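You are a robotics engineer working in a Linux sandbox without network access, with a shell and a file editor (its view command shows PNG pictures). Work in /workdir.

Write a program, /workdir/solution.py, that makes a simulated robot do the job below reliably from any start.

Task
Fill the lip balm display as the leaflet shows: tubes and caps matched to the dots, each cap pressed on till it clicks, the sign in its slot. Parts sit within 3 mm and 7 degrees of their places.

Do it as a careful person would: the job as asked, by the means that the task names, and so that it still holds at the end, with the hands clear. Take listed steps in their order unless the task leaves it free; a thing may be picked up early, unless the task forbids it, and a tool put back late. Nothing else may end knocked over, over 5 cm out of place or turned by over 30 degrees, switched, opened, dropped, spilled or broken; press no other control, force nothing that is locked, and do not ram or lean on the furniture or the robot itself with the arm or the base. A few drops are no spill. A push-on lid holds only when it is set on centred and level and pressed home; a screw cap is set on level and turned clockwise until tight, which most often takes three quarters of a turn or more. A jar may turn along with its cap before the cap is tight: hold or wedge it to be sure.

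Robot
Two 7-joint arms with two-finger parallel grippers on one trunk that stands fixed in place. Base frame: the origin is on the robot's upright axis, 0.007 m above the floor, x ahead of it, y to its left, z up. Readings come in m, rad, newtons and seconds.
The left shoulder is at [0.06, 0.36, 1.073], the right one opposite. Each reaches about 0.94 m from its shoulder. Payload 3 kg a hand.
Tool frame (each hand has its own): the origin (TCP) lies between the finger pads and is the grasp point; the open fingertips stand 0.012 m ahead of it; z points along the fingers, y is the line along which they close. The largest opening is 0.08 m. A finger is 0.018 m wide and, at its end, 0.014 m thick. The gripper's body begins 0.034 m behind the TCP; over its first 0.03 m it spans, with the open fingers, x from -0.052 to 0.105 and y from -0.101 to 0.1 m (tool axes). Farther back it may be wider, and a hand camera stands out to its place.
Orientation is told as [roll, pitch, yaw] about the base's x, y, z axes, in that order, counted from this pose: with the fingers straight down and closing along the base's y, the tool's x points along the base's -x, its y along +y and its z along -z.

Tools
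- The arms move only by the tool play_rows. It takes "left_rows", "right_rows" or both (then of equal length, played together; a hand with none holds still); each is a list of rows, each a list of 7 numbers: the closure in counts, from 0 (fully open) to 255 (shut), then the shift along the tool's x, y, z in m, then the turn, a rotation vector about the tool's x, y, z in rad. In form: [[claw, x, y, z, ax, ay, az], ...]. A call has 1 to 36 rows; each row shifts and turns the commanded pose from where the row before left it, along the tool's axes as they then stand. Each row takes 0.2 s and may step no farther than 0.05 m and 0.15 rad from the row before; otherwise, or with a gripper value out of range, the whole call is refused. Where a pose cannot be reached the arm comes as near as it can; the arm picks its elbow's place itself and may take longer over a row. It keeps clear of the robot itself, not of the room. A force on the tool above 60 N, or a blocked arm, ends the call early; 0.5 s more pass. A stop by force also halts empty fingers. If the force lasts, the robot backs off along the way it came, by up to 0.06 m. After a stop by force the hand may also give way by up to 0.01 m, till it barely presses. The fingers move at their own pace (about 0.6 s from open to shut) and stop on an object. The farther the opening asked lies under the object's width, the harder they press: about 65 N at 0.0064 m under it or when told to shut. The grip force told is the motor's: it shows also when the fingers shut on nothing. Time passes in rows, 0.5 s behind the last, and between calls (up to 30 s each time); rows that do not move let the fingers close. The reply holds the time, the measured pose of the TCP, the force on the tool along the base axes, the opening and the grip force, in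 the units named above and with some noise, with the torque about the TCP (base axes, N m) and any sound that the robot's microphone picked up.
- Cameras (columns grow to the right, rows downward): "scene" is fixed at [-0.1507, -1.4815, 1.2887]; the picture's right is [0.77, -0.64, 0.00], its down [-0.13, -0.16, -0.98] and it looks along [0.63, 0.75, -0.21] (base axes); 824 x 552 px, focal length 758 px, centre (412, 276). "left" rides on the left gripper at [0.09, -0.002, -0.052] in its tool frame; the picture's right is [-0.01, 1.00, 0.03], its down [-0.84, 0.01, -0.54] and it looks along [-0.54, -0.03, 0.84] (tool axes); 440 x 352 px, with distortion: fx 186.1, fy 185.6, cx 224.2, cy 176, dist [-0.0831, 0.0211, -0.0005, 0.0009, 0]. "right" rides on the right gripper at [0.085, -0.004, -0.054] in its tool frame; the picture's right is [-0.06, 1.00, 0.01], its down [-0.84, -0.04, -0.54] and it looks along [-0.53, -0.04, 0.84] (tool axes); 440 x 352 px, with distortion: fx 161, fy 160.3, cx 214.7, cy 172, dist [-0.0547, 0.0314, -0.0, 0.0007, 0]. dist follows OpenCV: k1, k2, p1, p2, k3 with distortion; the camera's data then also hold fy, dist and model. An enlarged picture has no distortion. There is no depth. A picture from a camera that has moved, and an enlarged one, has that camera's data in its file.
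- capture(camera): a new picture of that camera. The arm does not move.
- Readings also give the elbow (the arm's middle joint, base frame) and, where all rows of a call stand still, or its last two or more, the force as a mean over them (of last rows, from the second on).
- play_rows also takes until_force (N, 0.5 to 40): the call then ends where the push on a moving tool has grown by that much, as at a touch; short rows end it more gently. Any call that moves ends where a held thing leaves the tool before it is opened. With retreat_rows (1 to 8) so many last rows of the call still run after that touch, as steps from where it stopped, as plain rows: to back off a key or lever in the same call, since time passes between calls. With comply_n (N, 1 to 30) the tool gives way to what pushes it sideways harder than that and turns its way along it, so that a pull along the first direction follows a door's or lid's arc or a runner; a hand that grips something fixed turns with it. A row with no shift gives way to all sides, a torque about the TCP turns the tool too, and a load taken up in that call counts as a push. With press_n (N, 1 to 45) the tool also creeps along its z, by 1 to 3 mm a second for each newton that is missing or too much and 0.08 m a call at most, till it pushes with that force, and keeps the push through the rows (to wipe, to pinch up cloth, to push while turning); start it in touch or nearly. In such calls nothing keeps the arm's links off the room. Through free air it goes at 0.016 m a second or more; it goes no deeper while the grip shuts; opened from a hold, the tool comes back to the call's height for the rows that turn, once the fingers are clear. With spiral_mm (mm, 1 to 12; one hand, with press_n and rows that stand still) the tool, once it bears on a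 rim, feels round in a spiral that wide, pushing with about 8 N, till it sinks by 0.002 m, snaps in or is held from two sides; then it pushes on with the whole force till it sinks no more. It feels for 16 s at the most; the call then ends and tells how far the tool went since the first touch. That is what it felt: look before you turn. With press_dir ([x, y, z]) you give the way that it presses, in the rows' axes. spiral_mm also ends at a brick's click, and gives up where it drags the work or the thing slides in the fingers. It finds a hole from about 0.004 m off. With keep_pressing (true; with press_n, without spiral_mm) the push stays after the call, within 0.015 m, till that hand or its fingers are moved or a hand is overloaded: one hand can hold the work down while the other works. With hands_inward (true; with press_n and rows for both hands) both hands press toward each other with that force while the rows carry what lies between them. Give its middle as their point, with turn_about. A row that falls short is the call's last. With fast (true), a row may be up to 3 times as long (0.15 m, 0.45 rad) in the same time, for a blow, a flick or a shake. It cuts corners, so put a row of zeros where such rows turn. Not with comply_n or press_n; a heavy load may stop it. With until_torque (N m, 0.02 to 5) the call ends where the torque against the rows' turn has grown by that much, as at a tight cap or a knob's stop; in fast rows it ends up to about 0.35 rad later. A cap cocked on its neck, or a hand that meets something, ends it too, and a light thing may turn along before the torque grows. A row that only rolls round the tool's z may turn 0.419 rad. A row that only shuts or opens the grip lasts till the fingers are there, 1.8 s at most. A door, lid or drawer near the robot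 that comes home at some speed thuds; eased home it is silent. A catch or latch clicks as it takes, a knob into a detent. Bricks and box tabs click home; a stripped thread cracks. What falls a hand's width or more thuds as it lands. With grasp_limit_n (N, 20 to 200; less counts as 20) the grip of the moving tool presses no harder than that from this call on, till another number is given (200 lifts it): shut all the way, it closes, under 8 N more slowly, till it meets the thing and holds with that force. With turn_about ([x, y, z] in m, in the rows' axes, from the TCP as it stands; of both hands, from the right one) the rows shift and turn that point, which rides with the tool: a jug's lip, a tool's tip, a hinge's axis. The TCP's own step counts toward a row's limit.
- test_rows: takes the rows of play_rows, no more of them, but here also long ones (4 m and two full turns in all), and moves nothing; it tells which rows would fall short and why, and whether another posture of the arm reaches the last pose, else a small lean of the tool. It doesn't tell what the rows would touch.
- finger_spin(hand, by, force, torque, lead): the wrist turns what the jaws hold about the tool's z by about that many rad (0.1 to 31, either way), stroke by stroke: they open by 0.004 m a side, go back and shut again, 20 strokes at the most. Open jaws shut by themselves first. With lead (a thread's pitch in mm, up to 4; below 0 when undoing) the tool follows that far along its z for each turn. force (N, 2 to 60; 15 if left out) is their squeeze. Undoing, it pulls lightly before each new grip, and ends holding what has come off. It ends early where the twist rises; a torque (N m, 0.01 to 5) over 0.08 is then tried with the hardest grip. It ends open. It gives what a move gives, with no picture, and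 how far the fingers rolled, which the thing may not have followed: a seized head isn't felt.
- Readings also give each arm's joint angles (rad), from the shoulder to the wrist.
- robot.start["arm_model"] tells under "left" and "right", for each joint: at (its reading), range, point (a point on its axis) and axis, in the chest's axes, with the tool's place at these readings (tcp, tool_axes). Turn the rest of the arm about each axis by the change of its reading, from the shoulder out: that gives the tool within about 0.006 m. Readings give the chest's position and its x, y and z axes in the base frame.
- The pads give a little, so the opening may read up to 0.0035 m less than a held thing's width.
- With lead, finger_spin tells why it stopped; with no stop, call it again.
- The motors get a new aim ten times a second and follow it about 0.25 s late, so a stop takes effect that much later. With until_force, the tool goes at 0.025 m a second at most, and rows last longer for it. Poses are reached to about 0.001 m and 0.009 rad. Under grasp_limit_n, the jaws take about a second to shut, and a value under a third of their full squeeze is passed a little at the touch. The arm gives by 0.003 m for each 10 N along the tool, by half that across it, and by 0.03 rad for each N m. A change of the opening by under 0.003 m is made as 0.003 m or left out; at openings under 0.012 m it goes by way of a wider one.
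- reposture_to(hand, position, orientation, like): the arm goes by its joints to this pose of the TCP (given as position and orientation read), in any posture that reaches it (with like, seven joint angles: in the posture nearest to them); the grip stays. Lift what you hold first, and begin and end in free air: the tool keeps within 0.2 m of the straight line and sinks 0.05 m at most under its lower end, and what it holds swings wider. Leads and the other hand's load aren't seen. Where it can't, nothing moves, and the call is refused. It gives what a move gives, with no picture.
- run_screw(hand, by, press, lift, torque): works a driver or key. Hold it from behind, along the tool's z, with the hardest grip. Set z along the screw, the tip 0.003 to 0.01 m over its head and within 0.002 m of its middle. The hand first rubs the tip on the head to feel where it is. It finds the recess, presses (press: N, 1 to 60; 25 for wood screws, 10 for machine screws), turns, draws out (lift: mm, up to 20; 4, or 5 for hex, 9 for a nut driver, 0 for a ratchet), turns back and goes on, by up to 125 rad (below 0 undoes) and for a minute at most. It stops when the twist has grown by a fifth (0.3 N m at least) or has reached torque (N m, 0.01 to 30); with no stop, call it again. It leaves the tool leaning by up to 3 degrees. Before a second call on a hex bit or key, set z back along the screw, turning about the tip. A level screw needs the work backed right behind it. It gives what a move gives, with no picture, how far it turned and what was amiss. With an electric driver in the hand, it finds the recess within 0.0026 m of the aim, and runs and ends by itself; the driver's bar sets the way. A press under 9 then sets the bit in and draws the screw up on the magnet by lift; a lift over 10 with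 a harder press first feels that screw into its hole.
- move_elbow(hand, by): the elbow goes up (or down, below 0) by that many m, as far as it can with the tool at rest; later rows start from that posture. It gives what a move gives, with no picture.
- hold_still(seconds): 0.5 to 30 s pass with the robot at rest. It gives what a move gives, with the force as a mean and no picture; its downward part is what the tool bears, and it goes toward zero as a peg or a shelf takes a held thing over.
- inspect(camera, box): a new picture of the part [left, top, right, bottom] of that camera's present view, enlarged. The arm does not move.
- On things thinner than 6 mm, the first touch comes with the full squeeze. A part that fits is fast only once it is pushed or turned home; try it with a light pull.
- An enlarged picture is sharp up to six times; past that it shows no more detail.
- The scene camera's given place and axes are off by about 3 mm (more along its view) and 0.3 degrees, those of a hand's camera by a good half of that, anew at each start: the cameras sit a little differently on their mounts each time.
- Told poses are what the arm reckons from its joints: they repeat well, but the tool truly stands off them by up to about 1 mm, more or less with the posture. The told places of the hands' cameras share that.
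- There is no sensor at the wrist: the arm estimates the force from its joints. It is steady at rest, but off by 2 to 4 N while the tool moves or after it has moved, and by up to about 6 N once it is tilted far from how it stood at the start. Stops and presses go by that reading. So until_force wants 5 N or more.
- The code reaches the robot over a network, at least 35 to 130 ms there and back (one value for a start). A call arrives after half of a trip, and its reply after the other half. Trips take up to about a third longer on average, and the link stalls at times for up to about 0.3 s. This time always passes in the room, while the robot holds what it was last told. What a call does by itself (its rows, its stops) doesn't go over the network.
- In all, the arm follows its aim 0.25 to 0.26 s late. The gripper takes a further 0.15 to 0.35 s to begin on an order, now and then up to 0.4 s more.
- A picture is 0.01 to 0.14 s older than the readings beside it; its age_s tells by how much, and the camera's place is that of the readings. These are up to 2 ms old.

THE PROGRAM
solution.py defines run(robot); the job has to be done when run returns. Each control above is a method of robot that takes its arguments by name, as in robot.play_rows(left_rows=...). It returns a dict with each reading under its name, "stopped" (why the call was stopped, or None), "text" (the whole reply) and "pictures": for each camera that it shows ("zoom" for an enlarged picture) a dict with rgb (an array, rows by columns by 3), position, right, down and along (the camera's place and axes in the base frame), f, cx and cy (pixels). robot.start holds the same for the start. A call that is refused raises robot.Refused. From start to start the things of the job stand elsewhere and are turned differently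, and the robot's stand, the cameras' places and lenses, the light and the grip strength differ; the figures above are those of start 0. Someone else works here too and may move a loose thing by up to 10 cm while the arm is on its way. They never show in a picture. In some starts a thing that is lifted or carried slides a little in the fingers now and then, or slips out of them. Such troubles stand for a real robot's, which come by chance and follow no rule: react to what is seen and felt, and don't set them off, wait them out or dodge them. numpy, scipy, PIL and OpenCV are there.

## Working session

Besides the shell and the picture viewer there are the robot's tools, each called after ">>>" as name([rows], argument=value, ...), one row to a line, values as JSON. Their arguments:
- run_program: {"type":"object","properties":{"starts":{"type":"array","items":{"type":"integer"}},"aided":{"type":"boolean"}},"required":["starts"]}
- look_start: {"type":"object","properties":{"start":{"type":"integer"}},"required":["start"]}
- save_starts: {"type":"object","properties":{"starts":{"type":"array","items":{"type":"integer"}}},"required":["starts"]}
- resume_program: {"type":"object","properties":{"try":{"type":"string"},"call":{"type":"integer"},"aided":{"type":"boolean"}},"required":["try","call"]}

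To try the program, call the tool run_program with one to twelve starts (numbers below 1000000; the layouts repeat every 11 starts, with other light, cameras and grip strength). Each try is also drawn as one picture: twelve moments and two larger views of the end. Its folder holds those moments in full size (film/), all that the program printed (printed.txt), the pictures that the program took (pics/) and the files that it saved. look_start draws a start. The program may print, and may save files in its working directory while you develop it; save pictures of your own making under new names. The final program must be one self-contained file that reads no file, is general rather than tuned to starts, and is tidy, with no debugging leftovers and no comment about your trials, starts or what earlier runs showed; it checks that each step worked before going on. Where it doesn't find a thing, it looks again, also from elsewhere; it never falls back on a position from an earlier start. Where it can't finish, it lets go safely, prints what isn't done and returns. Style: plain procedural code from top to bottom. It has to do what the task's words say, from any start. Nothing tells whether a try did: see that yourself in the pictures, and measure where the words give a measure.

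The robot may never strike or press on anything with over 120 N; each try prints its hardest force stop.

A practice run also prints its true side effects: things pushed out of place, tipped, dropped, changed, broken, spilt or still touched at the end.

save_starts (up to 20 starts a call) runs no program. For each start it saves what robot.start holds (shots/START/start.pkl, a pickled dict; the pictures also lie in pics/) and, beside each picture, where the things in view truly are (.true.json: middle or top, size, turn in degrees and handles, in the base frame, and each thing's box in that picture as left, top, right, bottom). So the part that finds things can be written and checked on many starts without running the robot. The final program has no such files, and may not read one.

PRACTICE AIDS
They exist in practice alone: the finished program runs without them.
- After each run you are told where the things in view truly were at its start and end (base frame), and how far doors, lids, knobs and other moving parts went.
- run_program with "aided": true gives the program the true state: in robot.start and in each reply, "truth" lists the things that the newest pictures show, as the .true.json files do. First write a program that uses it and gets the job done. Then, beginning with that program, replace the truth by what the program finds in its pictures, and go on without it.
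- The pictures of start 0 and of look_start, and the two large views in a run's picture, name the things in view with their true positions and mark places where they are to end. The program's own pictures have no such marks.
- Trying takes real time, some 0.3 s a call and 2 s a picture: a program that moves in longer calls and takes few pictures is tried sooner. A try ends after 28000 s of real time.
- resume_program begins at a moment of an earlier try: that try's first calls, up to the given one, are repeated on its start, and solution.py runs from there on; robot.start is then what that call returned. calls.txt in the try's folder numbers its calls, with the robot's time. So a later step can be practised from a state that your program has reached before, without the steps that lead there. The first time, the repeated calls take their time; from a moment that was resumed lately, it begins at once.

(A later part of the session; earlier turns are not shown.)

View /workdir/v/last_066.png

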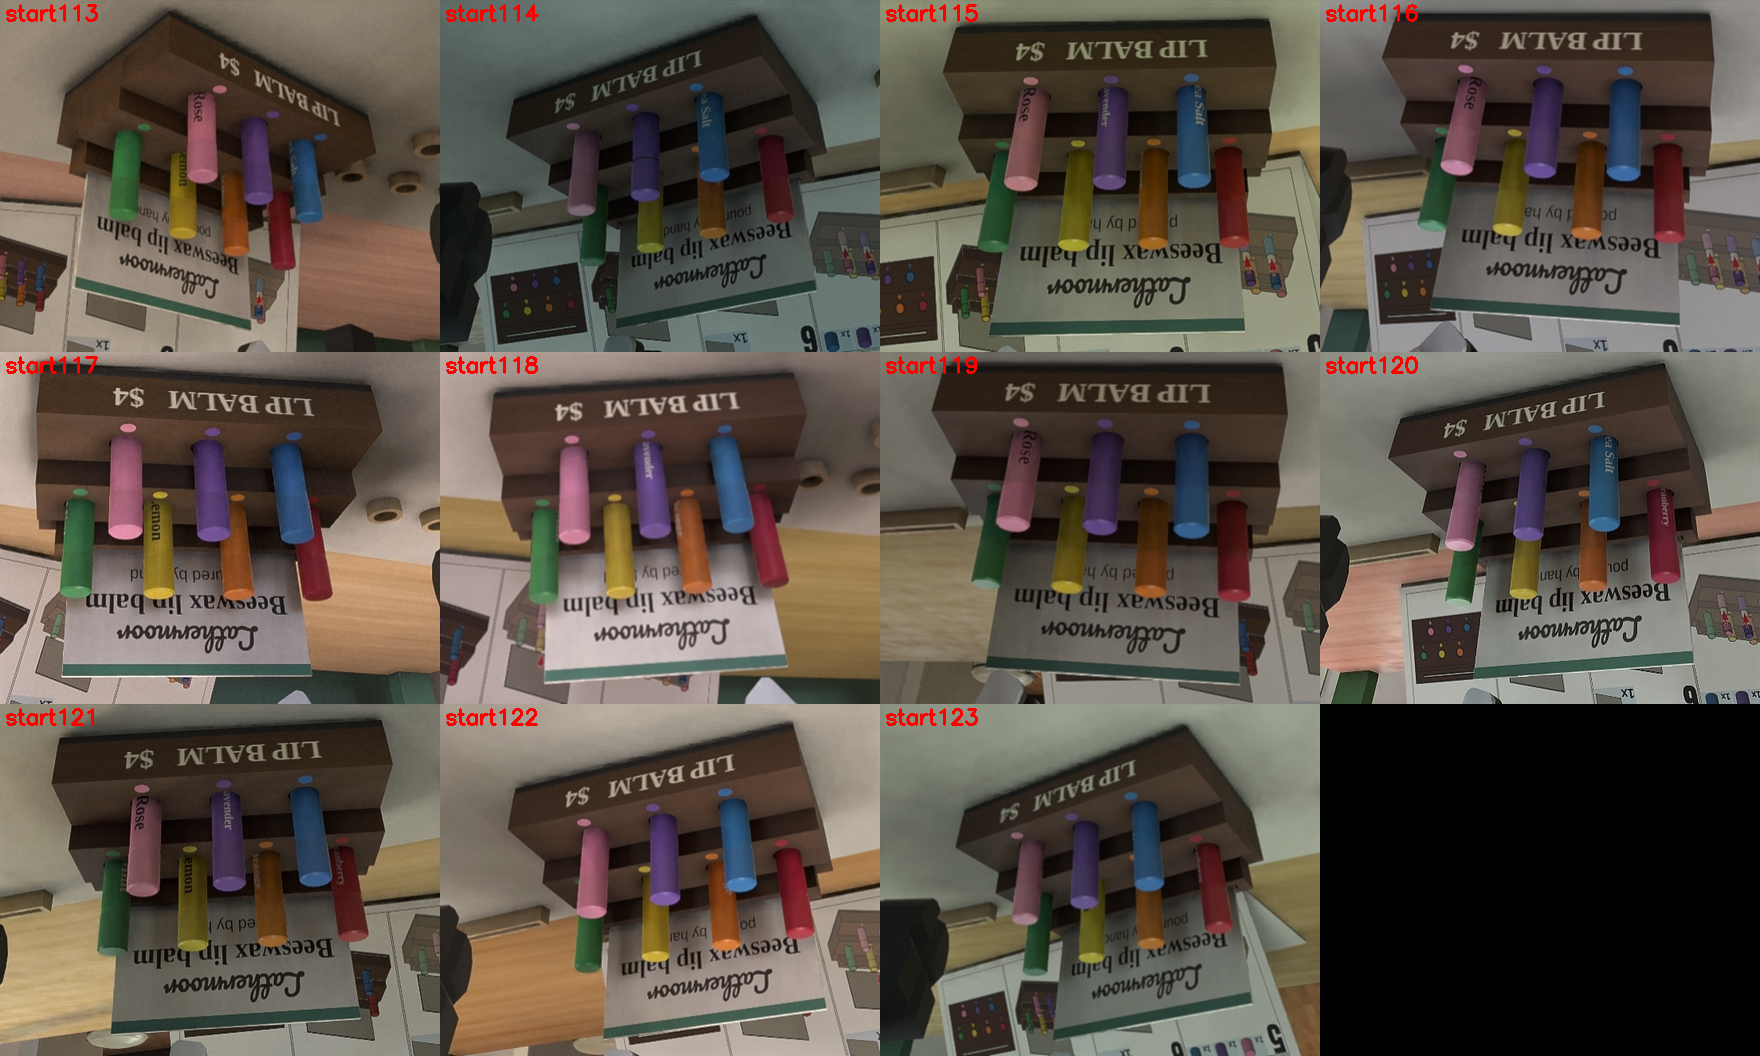

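View /workdir/v/trouble_066.png

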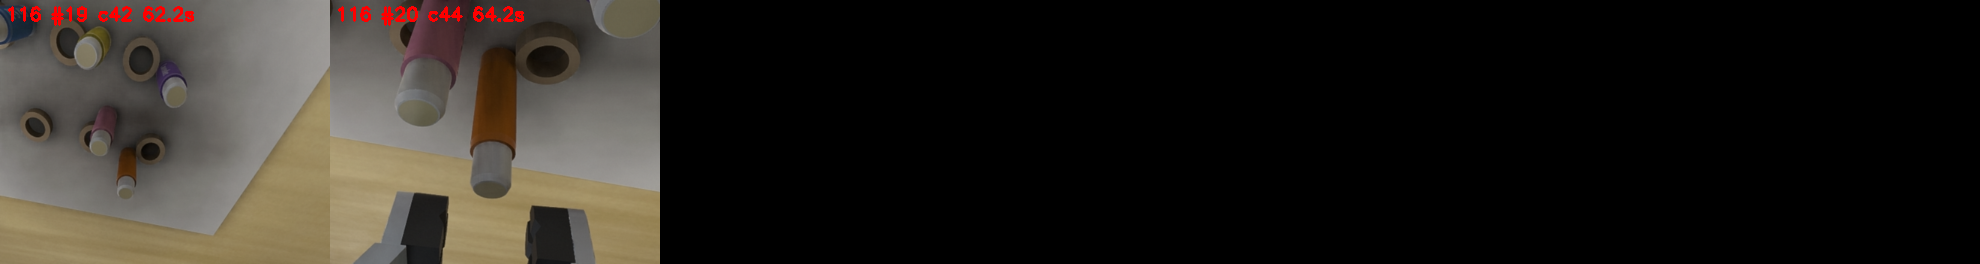

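View /workdir/runs/066_start116/film.png

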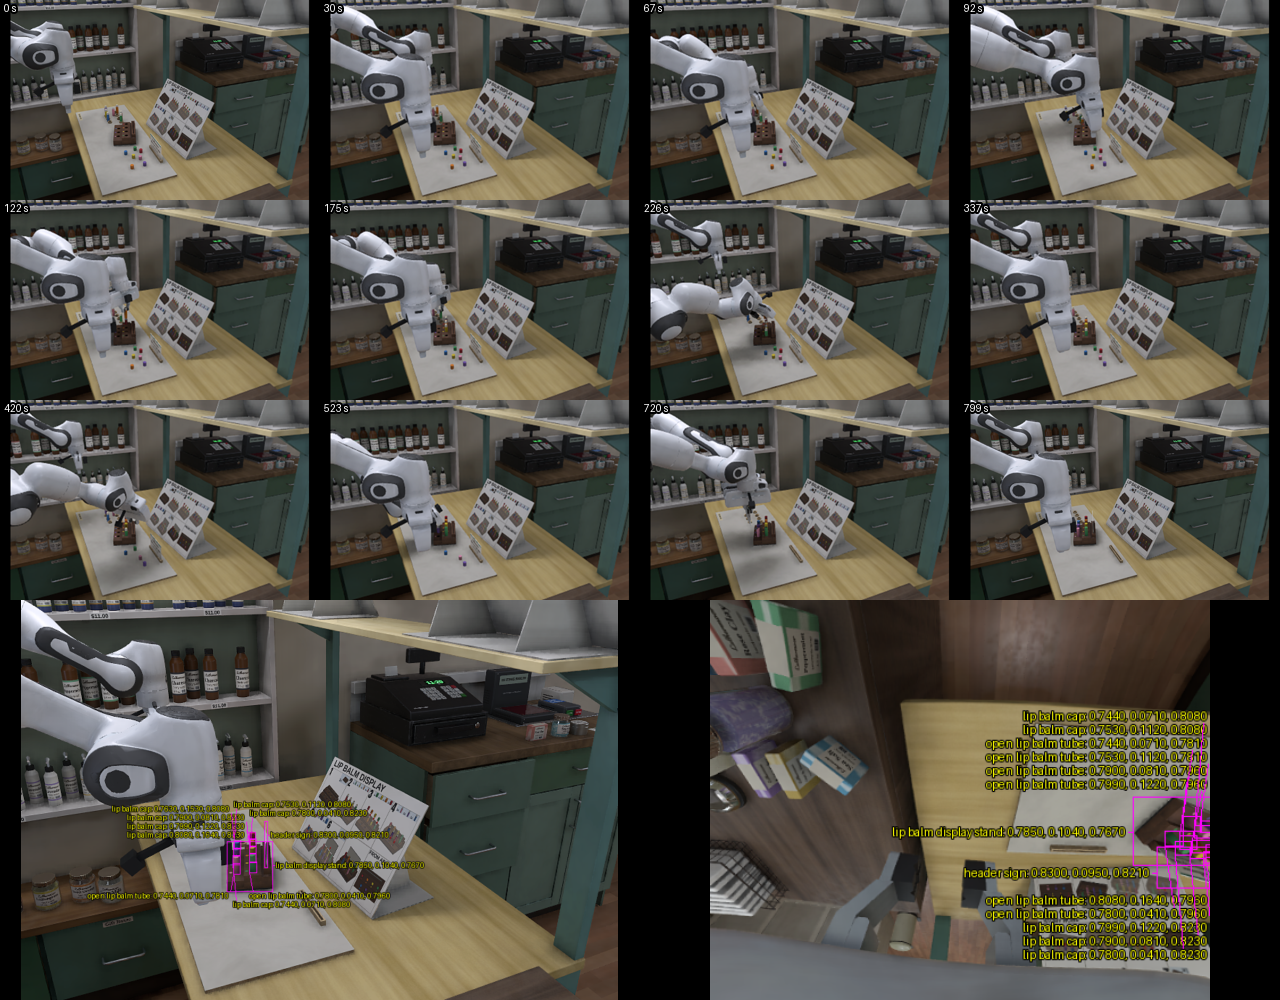

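```bash
cd /workdir && grep -n "click" solution.py; grep -n "^def " solution.py | sed -n 100,220p
```

```text
302:    world["clicks"] += "snap" in reply["text"] or "click" in reply["text"]
1224:            world["clicked"].discard(thing)
1814:        mouth, clicks = line_up(robot, arm), world["clicks"]
1827:    if world["clicks"] > clicks:
1828:        world["clicked"].add(thing)
1840:    """Press a cap down with the shut fingertips, harder in stages, till it clicks."""
1852:    arm["claw"], clicks = 255, world["clicks"]
1860:        if world["clicks"] > clicks:
1870:    if world["clicks"] == clicks:
1871:        raise RuntimeError(f"the {named(cap)} did not click")
1872:    world["clicked"].add(cap)
2259:    return thing in world["done"] and (thing[0] != "cap" or thing in world["clicked"])
2309:                 clicks=0, loose={}, done=set(), clicked=set(), relayed=[], missed=[], bumps=[], pushed=[])
1094:def fit_face(views, pose, search, height_known):
1099:def has_pale_face(views, pose):
1109:def find_sign(views, last_seen):
1124:def presence(views, thing, pose):
1145:def review(views, near):
1162:def fit_pads(view, start):
1172:def calibrate_camera(robot, arm):
1185:def overview(robot, arm, place, band, spin=0, tilt=0):
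1200:def views_of_stand(robot, views):
1211:def is_in_place(thing, pose):
1218:def find_things(views, last_seen):
1238:def find_clutter(views):
1260:def survey(robot):
1286:def clearance(arm, pose, width, spots):
1299:def clutter_cost(pose, width):
1306:def pose_cost(arm, pose, width, spots):
1318:def grasp_at(nominal_mm, axes):
1323:def is_by_ends(in_hand):
1327:def span_of(thing, in_hand):
1332:def centred(part, in_hand):
1337:def best_holding(arm, part, pose, in_hand, width, spots):
1357:def best_goal(arm, part, in_hand, goals, spots, bound=np.inf):
1369:def part_grasps(part, upright):
1387:def around_goal(part, goal):
1392:def plan_part(part, goals):
1410:def plan_press(cap):
1426:def slot_entry(lean, depth, dip=0.0, inset=0.0):
1437:def depth_at(lean):
1442:def best_lean(arm, in_hand, spots):
1451:def sign_pinches(arm):
1462:def least_slot_cost():
1466:def top_edge(pose):
1470:def tipped_sign(pose, lean):
1480:def plan_sign():
1502:def plan_take_over(giver):
1516:def is_bare_mat(views, point):
1529:def free_place(part):
1543:def mat_goals(part):
1560:def look_at(robot, arm, things, margin=0.01):
1565:def follow(thing, grasp, before):
1575:def mark_bump(arm, width):
1581:def approach(robot, arm, thing, grasp, width):
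1613:def let_go(robot, arm, width):
1618:def grip(robot, arm, thing, in_hand):
1633:def take(robot, arm, part):
1643:def neighbours(part):
1651:def choose_pick(candidates):
1672:def pick_part(robot, candidates):
1685:def measure_in_hand(arm, view):
1711:def straight_over(arm, point):
1720:def carry_over(robot, arm, goals):
1731:def check_stand(view):
1739:def measure_standing(view, thing):
1755:def mouth_of(thing, view=None):
1763:def line_up(robot, arm):
1786:def push_in(robot, arm, mouth, depth):
1796:def feel_in(robot, arm):
1802:def fit_part(robot, arm):
1834:def confirm_seated(robot, arm, thing):
1839:def press_cap(robot, cap):
1875:def set_down(robot, arm):
1898:def pick_sign(robot):
1919:def watch(robot, watcher, point):
1926:def view_of_sign(robot, arm, pose):
1941:def measure_sign_in_hand(arm, view):
1963:def near_end(arm):
1968:def measure_near_end(arm, view):
1983:def corner_depths(robot, arm):
1990:def hand_over(robot, giver):
2013:def carry_sign(robot, arm):
2029:def enter_slot(robot, arm, lean, aside):
2062:def straighten_sign(robot, arm):
2079:def insert_sign(robot, arm):
2090:def confirm_sign(robot, watcher):
2101:def stand_sign_down(robot, arm):
2114:def lane():
2119:def off_lane(pose):
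2125:def pushes(pose):
2150:def overlap(pose, spots):
2156:def plan_push(pose):
2178:def slide_fingertips(robot, arm, path, width):
2202:def feel_table_edge(robot, arm, y):
2216:def pinch_overhang(robot, arm, grasp, in_hand):
2230:def recover_sign(robot):
2258:def is_finished(thing):
2262:def unfinished():
2268:def work_on(robot, things):
2297:def draw_back(robot):
2306:def run(robot):
```

```bash
cd /workdir && sed -n 270,394p runs/066_start114/calls.txt | cut -c1-200
```

```text
270 393.7 s play_rows
271 393.7 s inspect
272 394.7 s play_rows
273 396.7 s play_rows
274 398.6 s play_rows
275 399.8 s play_rows
276 401.9 s play_rows
277 405.9 s play_rows
278 405.9 s inspect
279 407.7 s play_rows
280 407.7 s inspect
281 409.0 s play_rows
282 410.1 s play_rows
283 412.4 s play_rows
284 414.0 s play_rows
285 415.4 s play_rows
286 415.4 s inspect
287 418.4 s play_rows
288 418.4 s inspect
289 420.5 s play_rows
290 420.5 s inspect
291 421.5 s play_rows
292 423.5 s play_rows
293 425.4 s play_rows
294 426.6 s play_rows
295 428.8 s play_rows
296 433.6 s play_rows
297 433.6 s inspect
298 434.8 s play_rows
299 434.9 s inspect
300 435.0 s inspect
301 436.2 s play_rows
302 437.9 s play_rows
303 440.1 s play_rows
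304 441.5 s play_rows
305 442.7 s play_rows
306 446.2 s play_rows
307 447.6 s play_rows
308 447.7 s inspect
309 450.2 s play_rows
310 451.8 s play_rows
311 453.5 s play_rows
312 457.1 s play_rows
313 457.2 s inspect
314 459.4 s play_rows
315 459.4 s inspect
316 460.4 s play_rows
317 462.4 s play_rows
318 464.1 s play_rows
319 465.3 s play_rows
320 467.4 s play_rows
321 472.2 s play_rows
322 472.2 s inspect
323 473.4 s play_rows
324 473.5 s inspect
325 473.6 s inspect
326 474.8 s play_rows
327 476.0 s play_rows
328 477.5 s play_rows
329 479.5 s play_rows
330 480.9 s play_rows
331 482.0 s play_rows
332 482.1 s inspect
333 486.6 s play_rows
334 486.6 s inspect
335 488.6 s play_rows
336 488.7 s inspect
337 489.7 s play_rows
338 491.6 s play_rows
339 493.4 s play_rows
340 494.5 s play_rows
341 496.7 s play_rows
342 499.8 s play_rows
343 499.8 s inspect
344 501.1 s play_rows
345 501.1 s inspect
346 501.2 s inspect
347 502.4 s play_rows
348 503.6 s play_rows
349 505.1 s play_rows
350 506.7 s play_rows
351 508.0 s play_rows
352 512.0 s play_rows
353 513.3 s play_rows
354 513.4 s inspect
355 516.2 s play_rows
356 517.6 s play_rows
357 519.4 s play_rows
358 522.8 s play_rows
359 523.9 s play_rows
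360 524.0 s inspect
361 525.6 s play_rows
362 525.7 s inspect
363 526.7 s play_rows
364 528.7 s play_rows
365 530.2 s play_rows
366 531.4 s play_rows
367 532.5 s play_rows
368 533.7 s play_rows
369 534.8 s play_rows
370 537.5 s play_rows
371 542.1 s play_rows
372 542.1 s inspect
373 544.0 s play_rows
374 548.3 s play_rows
375 549.5 s play_rows
376 549.5 s inspect
377 551.1 s play_rows
378 551.2 s inspect
379 551.3 s inspect
380 552.5 s play_rows
381 553.7 s play_rows
382 554.8 s play_rows
383 554.9 s inspect
384 555.9 s play_rows
385 557.4 s play_rows
386 557.5 s inspect
387 559.5 s play_rows
388 559.6 s inspect
389 563.8 s play_rows
390 565.6 s play_rows
391 565.6 s inspect
392 569.1 s play_rows
393 570.3 s play_rows
394 574.6 s play_rows
```

```bash
cd /workdir; sed -n 1,135p solution.py; sed -n 285,400p solution.py
```

```text
"""Fill the lip balm display: back row tubes, their caps, front row tubes, their caps, then the sign.

Everything is found with the two hand cameras.  Known shapes are fitted to the edges in enlarged
pictures, grasps are chosen for reach and clearance, and each step is looked at or felt afterwards.
A step that goes wrong raises RuntimeError; the robot then lets go safely, looks again and repeats it.

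A pose is a pair (position, axes).  A thing is named by a pair (kind, colour).
"""
from itertools import chain, combinations, product

import cv2
import numpy as np
from scipy.spatial.transform import Rotation

MM = 0.001
DEG = np.pi / 180
UP = np.array([0.0, 0.0, 1.0])
FINGERS_DOWN = np.diag([-1.0, 1.0, -1.0])

# Colours as (hue in degrees, half width of the hue band, saturation from, saturation to).
COLOURS = {
    "red": (354, 17, 0.48, 1.1), "orange": (28, 12, 0.56, 1.1), "yellow": (53, 12, 0.52, 1.1),
    "green": (142, 32, 0.27, 1.1), "blue": (213, 17, 0.36, 1.1), "purple": (260, 22, 0.27, 1.1),
    "pink": (330, 28, 0.20, 0.48), "stripe": (160, 32, 0.17, 1.1),
}
BACK_ROW = ("red", "orange", "yellow", "green")
FRONT_ROW = ("blue", "purple", "pink")
SIGN, STAND = ("sign", "stripe"), ("stand", "wooden")
LEAFLET_STEPS = [[(kind, colour) for colour in row] for row in (BACK_ROW, FRONT_ROW) for kind in ("tube", "cap")]
LEAFLET_STEPS.append([SIGN])

# The kit's nominal shapes in mm.  All of them are multiplied by one scale, which is measured.
# Stand frame: x toward its back, y to the left, z up from the mat.
HOLES = {"red": (10, 66, 47), "orange": (10, 22, 47), "yellow": (10, -22, 47), "green": (10, -66, 47),
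         "blue": (-34, 44, 32), "purple": (-34, 0, 32), "pink": (-34, -44, 32)}
HOLE_RADIUS, HOLE_DEPTH, DOT_RADIUS, DOT_AHEAD = 8.45, 20.0, 4.0, 16.3
STAND_BLOCKS = (((-60, -90, 0), (60, 90, 32)), ((-14, -90, 0), (32.6, 90, 47)), ((38.2, -79, 0), (57.8, 79, 59)))
SLOT_X, SLOT_TOP, SLOT_DEPTH, SLOT_HALF_WIDTH, SLOT_HALF_LENGTH = 48.0, 59.0, 18.0, 2.8, 71.0
TUBE_RADIUS, TUBE_BODY, TUBE_LENGTH, FOOT_CHAMFER, NECK_RADIUS, NECK_CHAMFER = 8.05, 50.0, 64.0, 1.0, 6.7, 1.4
CAP_RADIUS, CAP_LENGTH, CAP_CHAMFER, CAP_PROUD = 8.25, 19.5, 1.0, 2.0
SIGN_HALF_LENGTH, SIGN_HEIGHT, SIGN_STRIPE, SIGN_THICKNESS = 70.0, 88.0, 6.0, 2.0
RADIUS = {"tube": TUBE_RADIUS, "cap": CAP_RADIUS, "sign": SIGN_THICKNESS / 2}
LENGTH = {"tube": TUBE_LENGTH, "cap": CAP_LENGTH, "sign": SIGN_HEIGHT}
COLOURED_LENGTH = {"tube": TUBE_BODY, "cap": CAP_LENGTH}

# The sines of the viewing angles over which the sign's whole face shows, and under which not even its stripe does.
FACE_ON, EDGE_ON = 0.3, 0.035

# The hand in the tool frame, in mm.  A finger's y counts from its pad's face.
PAD_HALF_WIDTH, PAD_BACK, PAD_FRONT, PAD_THICKNESS, PAD_MIDDLE = 8.7, -5.27, 10.27, 10.15, 3.4
FINGER_BOXES = (((-9, 0, -6), (9, 14.5, 12.2)), ((-10, 4, -15), (10, 21, -6)), ((-11, 8, -34), (11, 26.5, -15)))
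BODY_BOXES = (((-15, -101, -46), (15, 101, -34)), ((-22, -103, -110), (22, 103, -46)),
              ((-50, -90, -230), (50, 90, -110)), ((-52, -16, -80), (-27, 16, -36)), ((20, -6, -88), (72, 6, -58)))

# Grasps: the pads' height on a standing and on a fallen part (nominal mm), and how much wider the fingers open.
GRASP_HEIGHTS = {"tube": (44, 49), "cap": (14, 21.5)}
FALLEN_HEIGHTS = {"tube": (44, 37, 29, 21, 13, 6), "cap": (14, 9)}
PICK_SPARE, RELEASE_SPARE, SIGN_OPENING, SIGN_PICK_OPENING = 8 * MM, 5 * MM, 22 * MM, 34 * MM
PINCH_HEIGHT, HANDOVER_COST = SIGN_HEIGHT - 16.0, 5.0

# Where the hands go (x, |y|, z) to search the work top, with the band of x that they look at from there
# and any turn and tilt in degrees, and the corners of the area in which things are looked for.
LOOKOUTS = (((0.63, 0.16, 1.02), (0.67, 0.92)), ((0.73, 0.28, 1.0), (0.67, 0.92)), ((0.54, 0.20, 1.03), (0.49, 0.76)),
            ((0.77, 0.20, 1.0), (0.76, 0.96), 170, -15), ((0.64, 0.42, 1.04), (0.55, 0.95)))
WORK_AREA = (0.45, -0.62), (0.96, 0.62)

# How far an arm's two long links may be stretched (they span 0.719 m), and how far the wrist lies behind the tool.
REACH, WRIST = 0.712, 0.207

arms = {}
world = {}


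# ---------------------------------------------------------------- geometry

def unit(vectors):
    return vectors / np.maximum(np.linalg.norm(vectors, axis=-1, keepdims=True), 1e-12)


def turn(rotation_vector):
    return Rotation.from_rotvec(rotation_vector).as_matrix()


def yawed(angle):
    cos, sin = np.cos(angle), np.sin(angle)
    return np.array([[cos, -sin, 0.0], [sin, cos, 0.0], [0.0, 0.0, 1.0]])


def yaw_of(axes):
    return np.arctan2(axes[1, 0], axes[0, 0])


def wrap(angle):
    return (angle + np.pi) % (2 * np.pi) - np.pi


def angle_between(a, b):
    return np.arctan2(np.linalg.norm(np.cross(a, b)), a @ b)


def rotation_between(a, b):
    """The shortest turn that takes direction a to direction b; a half turn goes about x."""
    return turn(unit(np.cross(a, b) + (1e-10, 0, 0)) * angle_between(a, b))


def direction(slant, heading):
    """The direction that leans from upright by slant, toward heading."""
    return np.array([np.sin(slant) * np.cos(heading), np.sin(slant) * np.sin(heading), np.cos(slant)])


def axes_along(axis):
    """Axes that have this direction as their z, and a level y."""
    return rotation_between(UP, axis) @ yawed(np.arctan2(axis[1], axis[0]))


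def is_upright(pose):
    return pose[1][2, 2] > np.cos(10 * DEG)


def tool_axes(yaw, tilt=0.0):
    """Fingers down and closing level, then tilted about the closing line; above zero lowers the camera."""
    return yawed(yaw) @ turn([0.0, -tilt, 0.0]) @ FINGERS_DOWN


def size(nominal_mm):
    return np.asarray(nominal_mm, float) * MM * world["scale"]


def placed(pose, nominal_mm):
    """A point of a thing, given in the thing's own nominal millimetres, in the base frame."""
    return pose[0] + size(nominal_mm) @ pose[1].T


def shifted(pose, by):
    return pose[0] + by, pose[1]
    local = (points - world["stand"][0]) @ world["stand"][1]
    height = np.zeros(len(points))
    for low, high in size(STAND_BLOCKS):
        height[np.all((local[:, :2] > low[:2]) & (local[:, :2] < high[:2]), axis=1)] = high[2]
    return world["mat"] + height


# ---------------------------------------------------------------- moving the arms
# An arm's "aim" is its commanded pose, "at" its measured one.  "held" names the thing in its fingers,
# and "in_hand" is that thing's pose in the tool frame.

def note(reply):
    for name, arm in arms.items():
        axes = Rotation.from_euler("xyz", reply[name + "_orientation"]).as_matrix() @ FINGERS_DOWN
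        arm["at"] = np.array(reply[name + "_position"], float), axes
        arm["width"], arm["force"] = reply[name + "_width"], np.array(reply[name + "_ft_force"], float)
        arm["joints"] = np.array(reply[name + "_joint angles"], float)
    world["clicks"] += "snap" in reply["text"] or "click" in reply["text"]


def start_arms(robot):
    start = robot.start
    for name, side in (("left", 1), ("right", -1)):
        shoulder = np.add(start["chest position"], start["arm_model"][name]["point"][0])
        arms[name] = {"name": name, "side": side, "shoulder": shoulder, "claw": 0, "held": None,
                      "white": np.ones(3), "camera_shift": np.zeros(3)}
    note(start)
    for name, arm in arms.items():
        picture = start["pictures"][name]
        arm["aim"], arm["first_joints"] = arm["at"], arm["joints"]
        arm["camera_place"], arm["camera_axes"] = in_frame(arm["at"], camera_pose(picture))
        arm["lens"] = np.array([[picture["f"], 0, picture["cx"]],
                                [0, picture.get("fy", picture["f"]), picture["cy"]], [0, 0, 1]], float)
        arm["distortion"] = np.array(picture.get("dist", [0] * 5), float)
        arm["picture_size"] = np.array(picture["rgb"].shape[1::-1])


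def other_arm(arm):
    return arms["left" if arm["name"] == "right" else "right"]


def innermost_first():
    """The arms in the order in which they can leave without being in each other's way."""
    return sorted(arms.values(), key=lambda arm: arm["side"] * arm["at"][0][1])


def play(robot, arm, poses, step=0.046, still=0, **options):
    """Move through the poses in rows no longer than step.  Returns why the arm stopped early, or None."""
    rows, here = [], arm["aim"]
    for pose in poses:
        shift, turning = pose[0] - here[0], Rotation.from_matrix(here[1].T @ pose[1]).as_rotvec()
        count = int(max(np.linalg.norm(shift) / step, np.linalg.norm(turning) / 0.14)) + 1
        for i in range(count):
            axes = here[1] @ turn(turning * i / count)
            rows.append([arm["claw"], *(shift @ axes / count).tolist(), *(turning / count).tolist()])
        here = pose
    rows += [[arm["claw"], 0, 0, 0, 0, 0, 0]] * still
    arm["aim"] = here
    for first in range(0, len(rows), 36):
        reply = robot.play_rows(**{arm["name"] + "_rows": rows[first:first + 36]}, **options)
        note(reply)
        if reply["stopped"]:
            break
    if reply["stopped"] or np.linalg.norm(arm["force"]) < 7:
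        if np.linalg.norm(arm["at"][0] - here[0]) > 0.6 * MM:
            arm["aim"] = arm["at"][0], here[1]
        if Rotation.from_matrix(here[1].T @ arm["at"][1]).magnitude() > 0.025:
            arm["aim"] = arm["at"]
    if arm["held"] and (arm["width"] < 0.3 * size(RADIUS[arm["held"][0]]) or "left the tool" in reply["text"]):
        lost, arm["held"] = arm["held"], None
        raise RuntimeError(f"the {named(lost)} is no longer between the fingers")
    return reply["stopped"]


def move(robot, arm, poses, step=0.046):
    """A move through free air, which ends at rest on the last pose."""
    for _ in range(3):
        stopped = play(robot, arm, poses, step, still=2)
        if stopped:
            raise RuntimeError(f"the {arm['name']} arm was stopped: {stopped}")
        miss = np.linalg.norm(arm["at"][0] - poses[-1][0])
        if miss < 1.5 * MM:
            return
        poses = poses[-1:]
    if miss > 5 * MM:
        raise RuntimeError(f"the {arm['name']} arm fell {miss / MM:.0f} mm short")


def lower_till_touch(robot, arm, distance, force):
    """Go straight down by at most this distance.  Returns whether something was touched."""
    return bool(play(robot, arm, [shifted(arm["aim"], -distance * UP)], 0.004, until_force=force))


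def rise(robot, arm, distance):
    move(robot, arm, [shifted(arm["aim"], distance * UP)], 0.02)


def wrist_turn(arm, pose):
    """The tool's turn about its own axis as the middle of the wrist's range and the angle from there."""
    outward = pose[0] - arm["shoulder"]
    middle = np.arctan2(outward[1], outward[0]) - arm["side"] * 45 * DEG
    level = rotation_between(pose[1][:, 2], -UP) @ pose[1] @ FINGERS_DOWN
    return middle, wrap(yaw_of(level) - middle)


def stretch(arm, point, pointing):
    """How far the arm's two long links must reach for this place of the tool."""
    wrist = point - WRIST * pointing - arm["shoulder"]
    along = wrist @ pointing
    return np.hypot(np.sqrt(max(wrist @ wrist - along ** 2, 0)) - 0.088, along)


def raised_to(arm, pose, height):
    """The pose lifted to this height, and drawn toward the shoulder if it would be out of reach there."""
    pose = shifted(pose, max(height - pose[0][2], 0) * UP)
    for _ in range(25):
```

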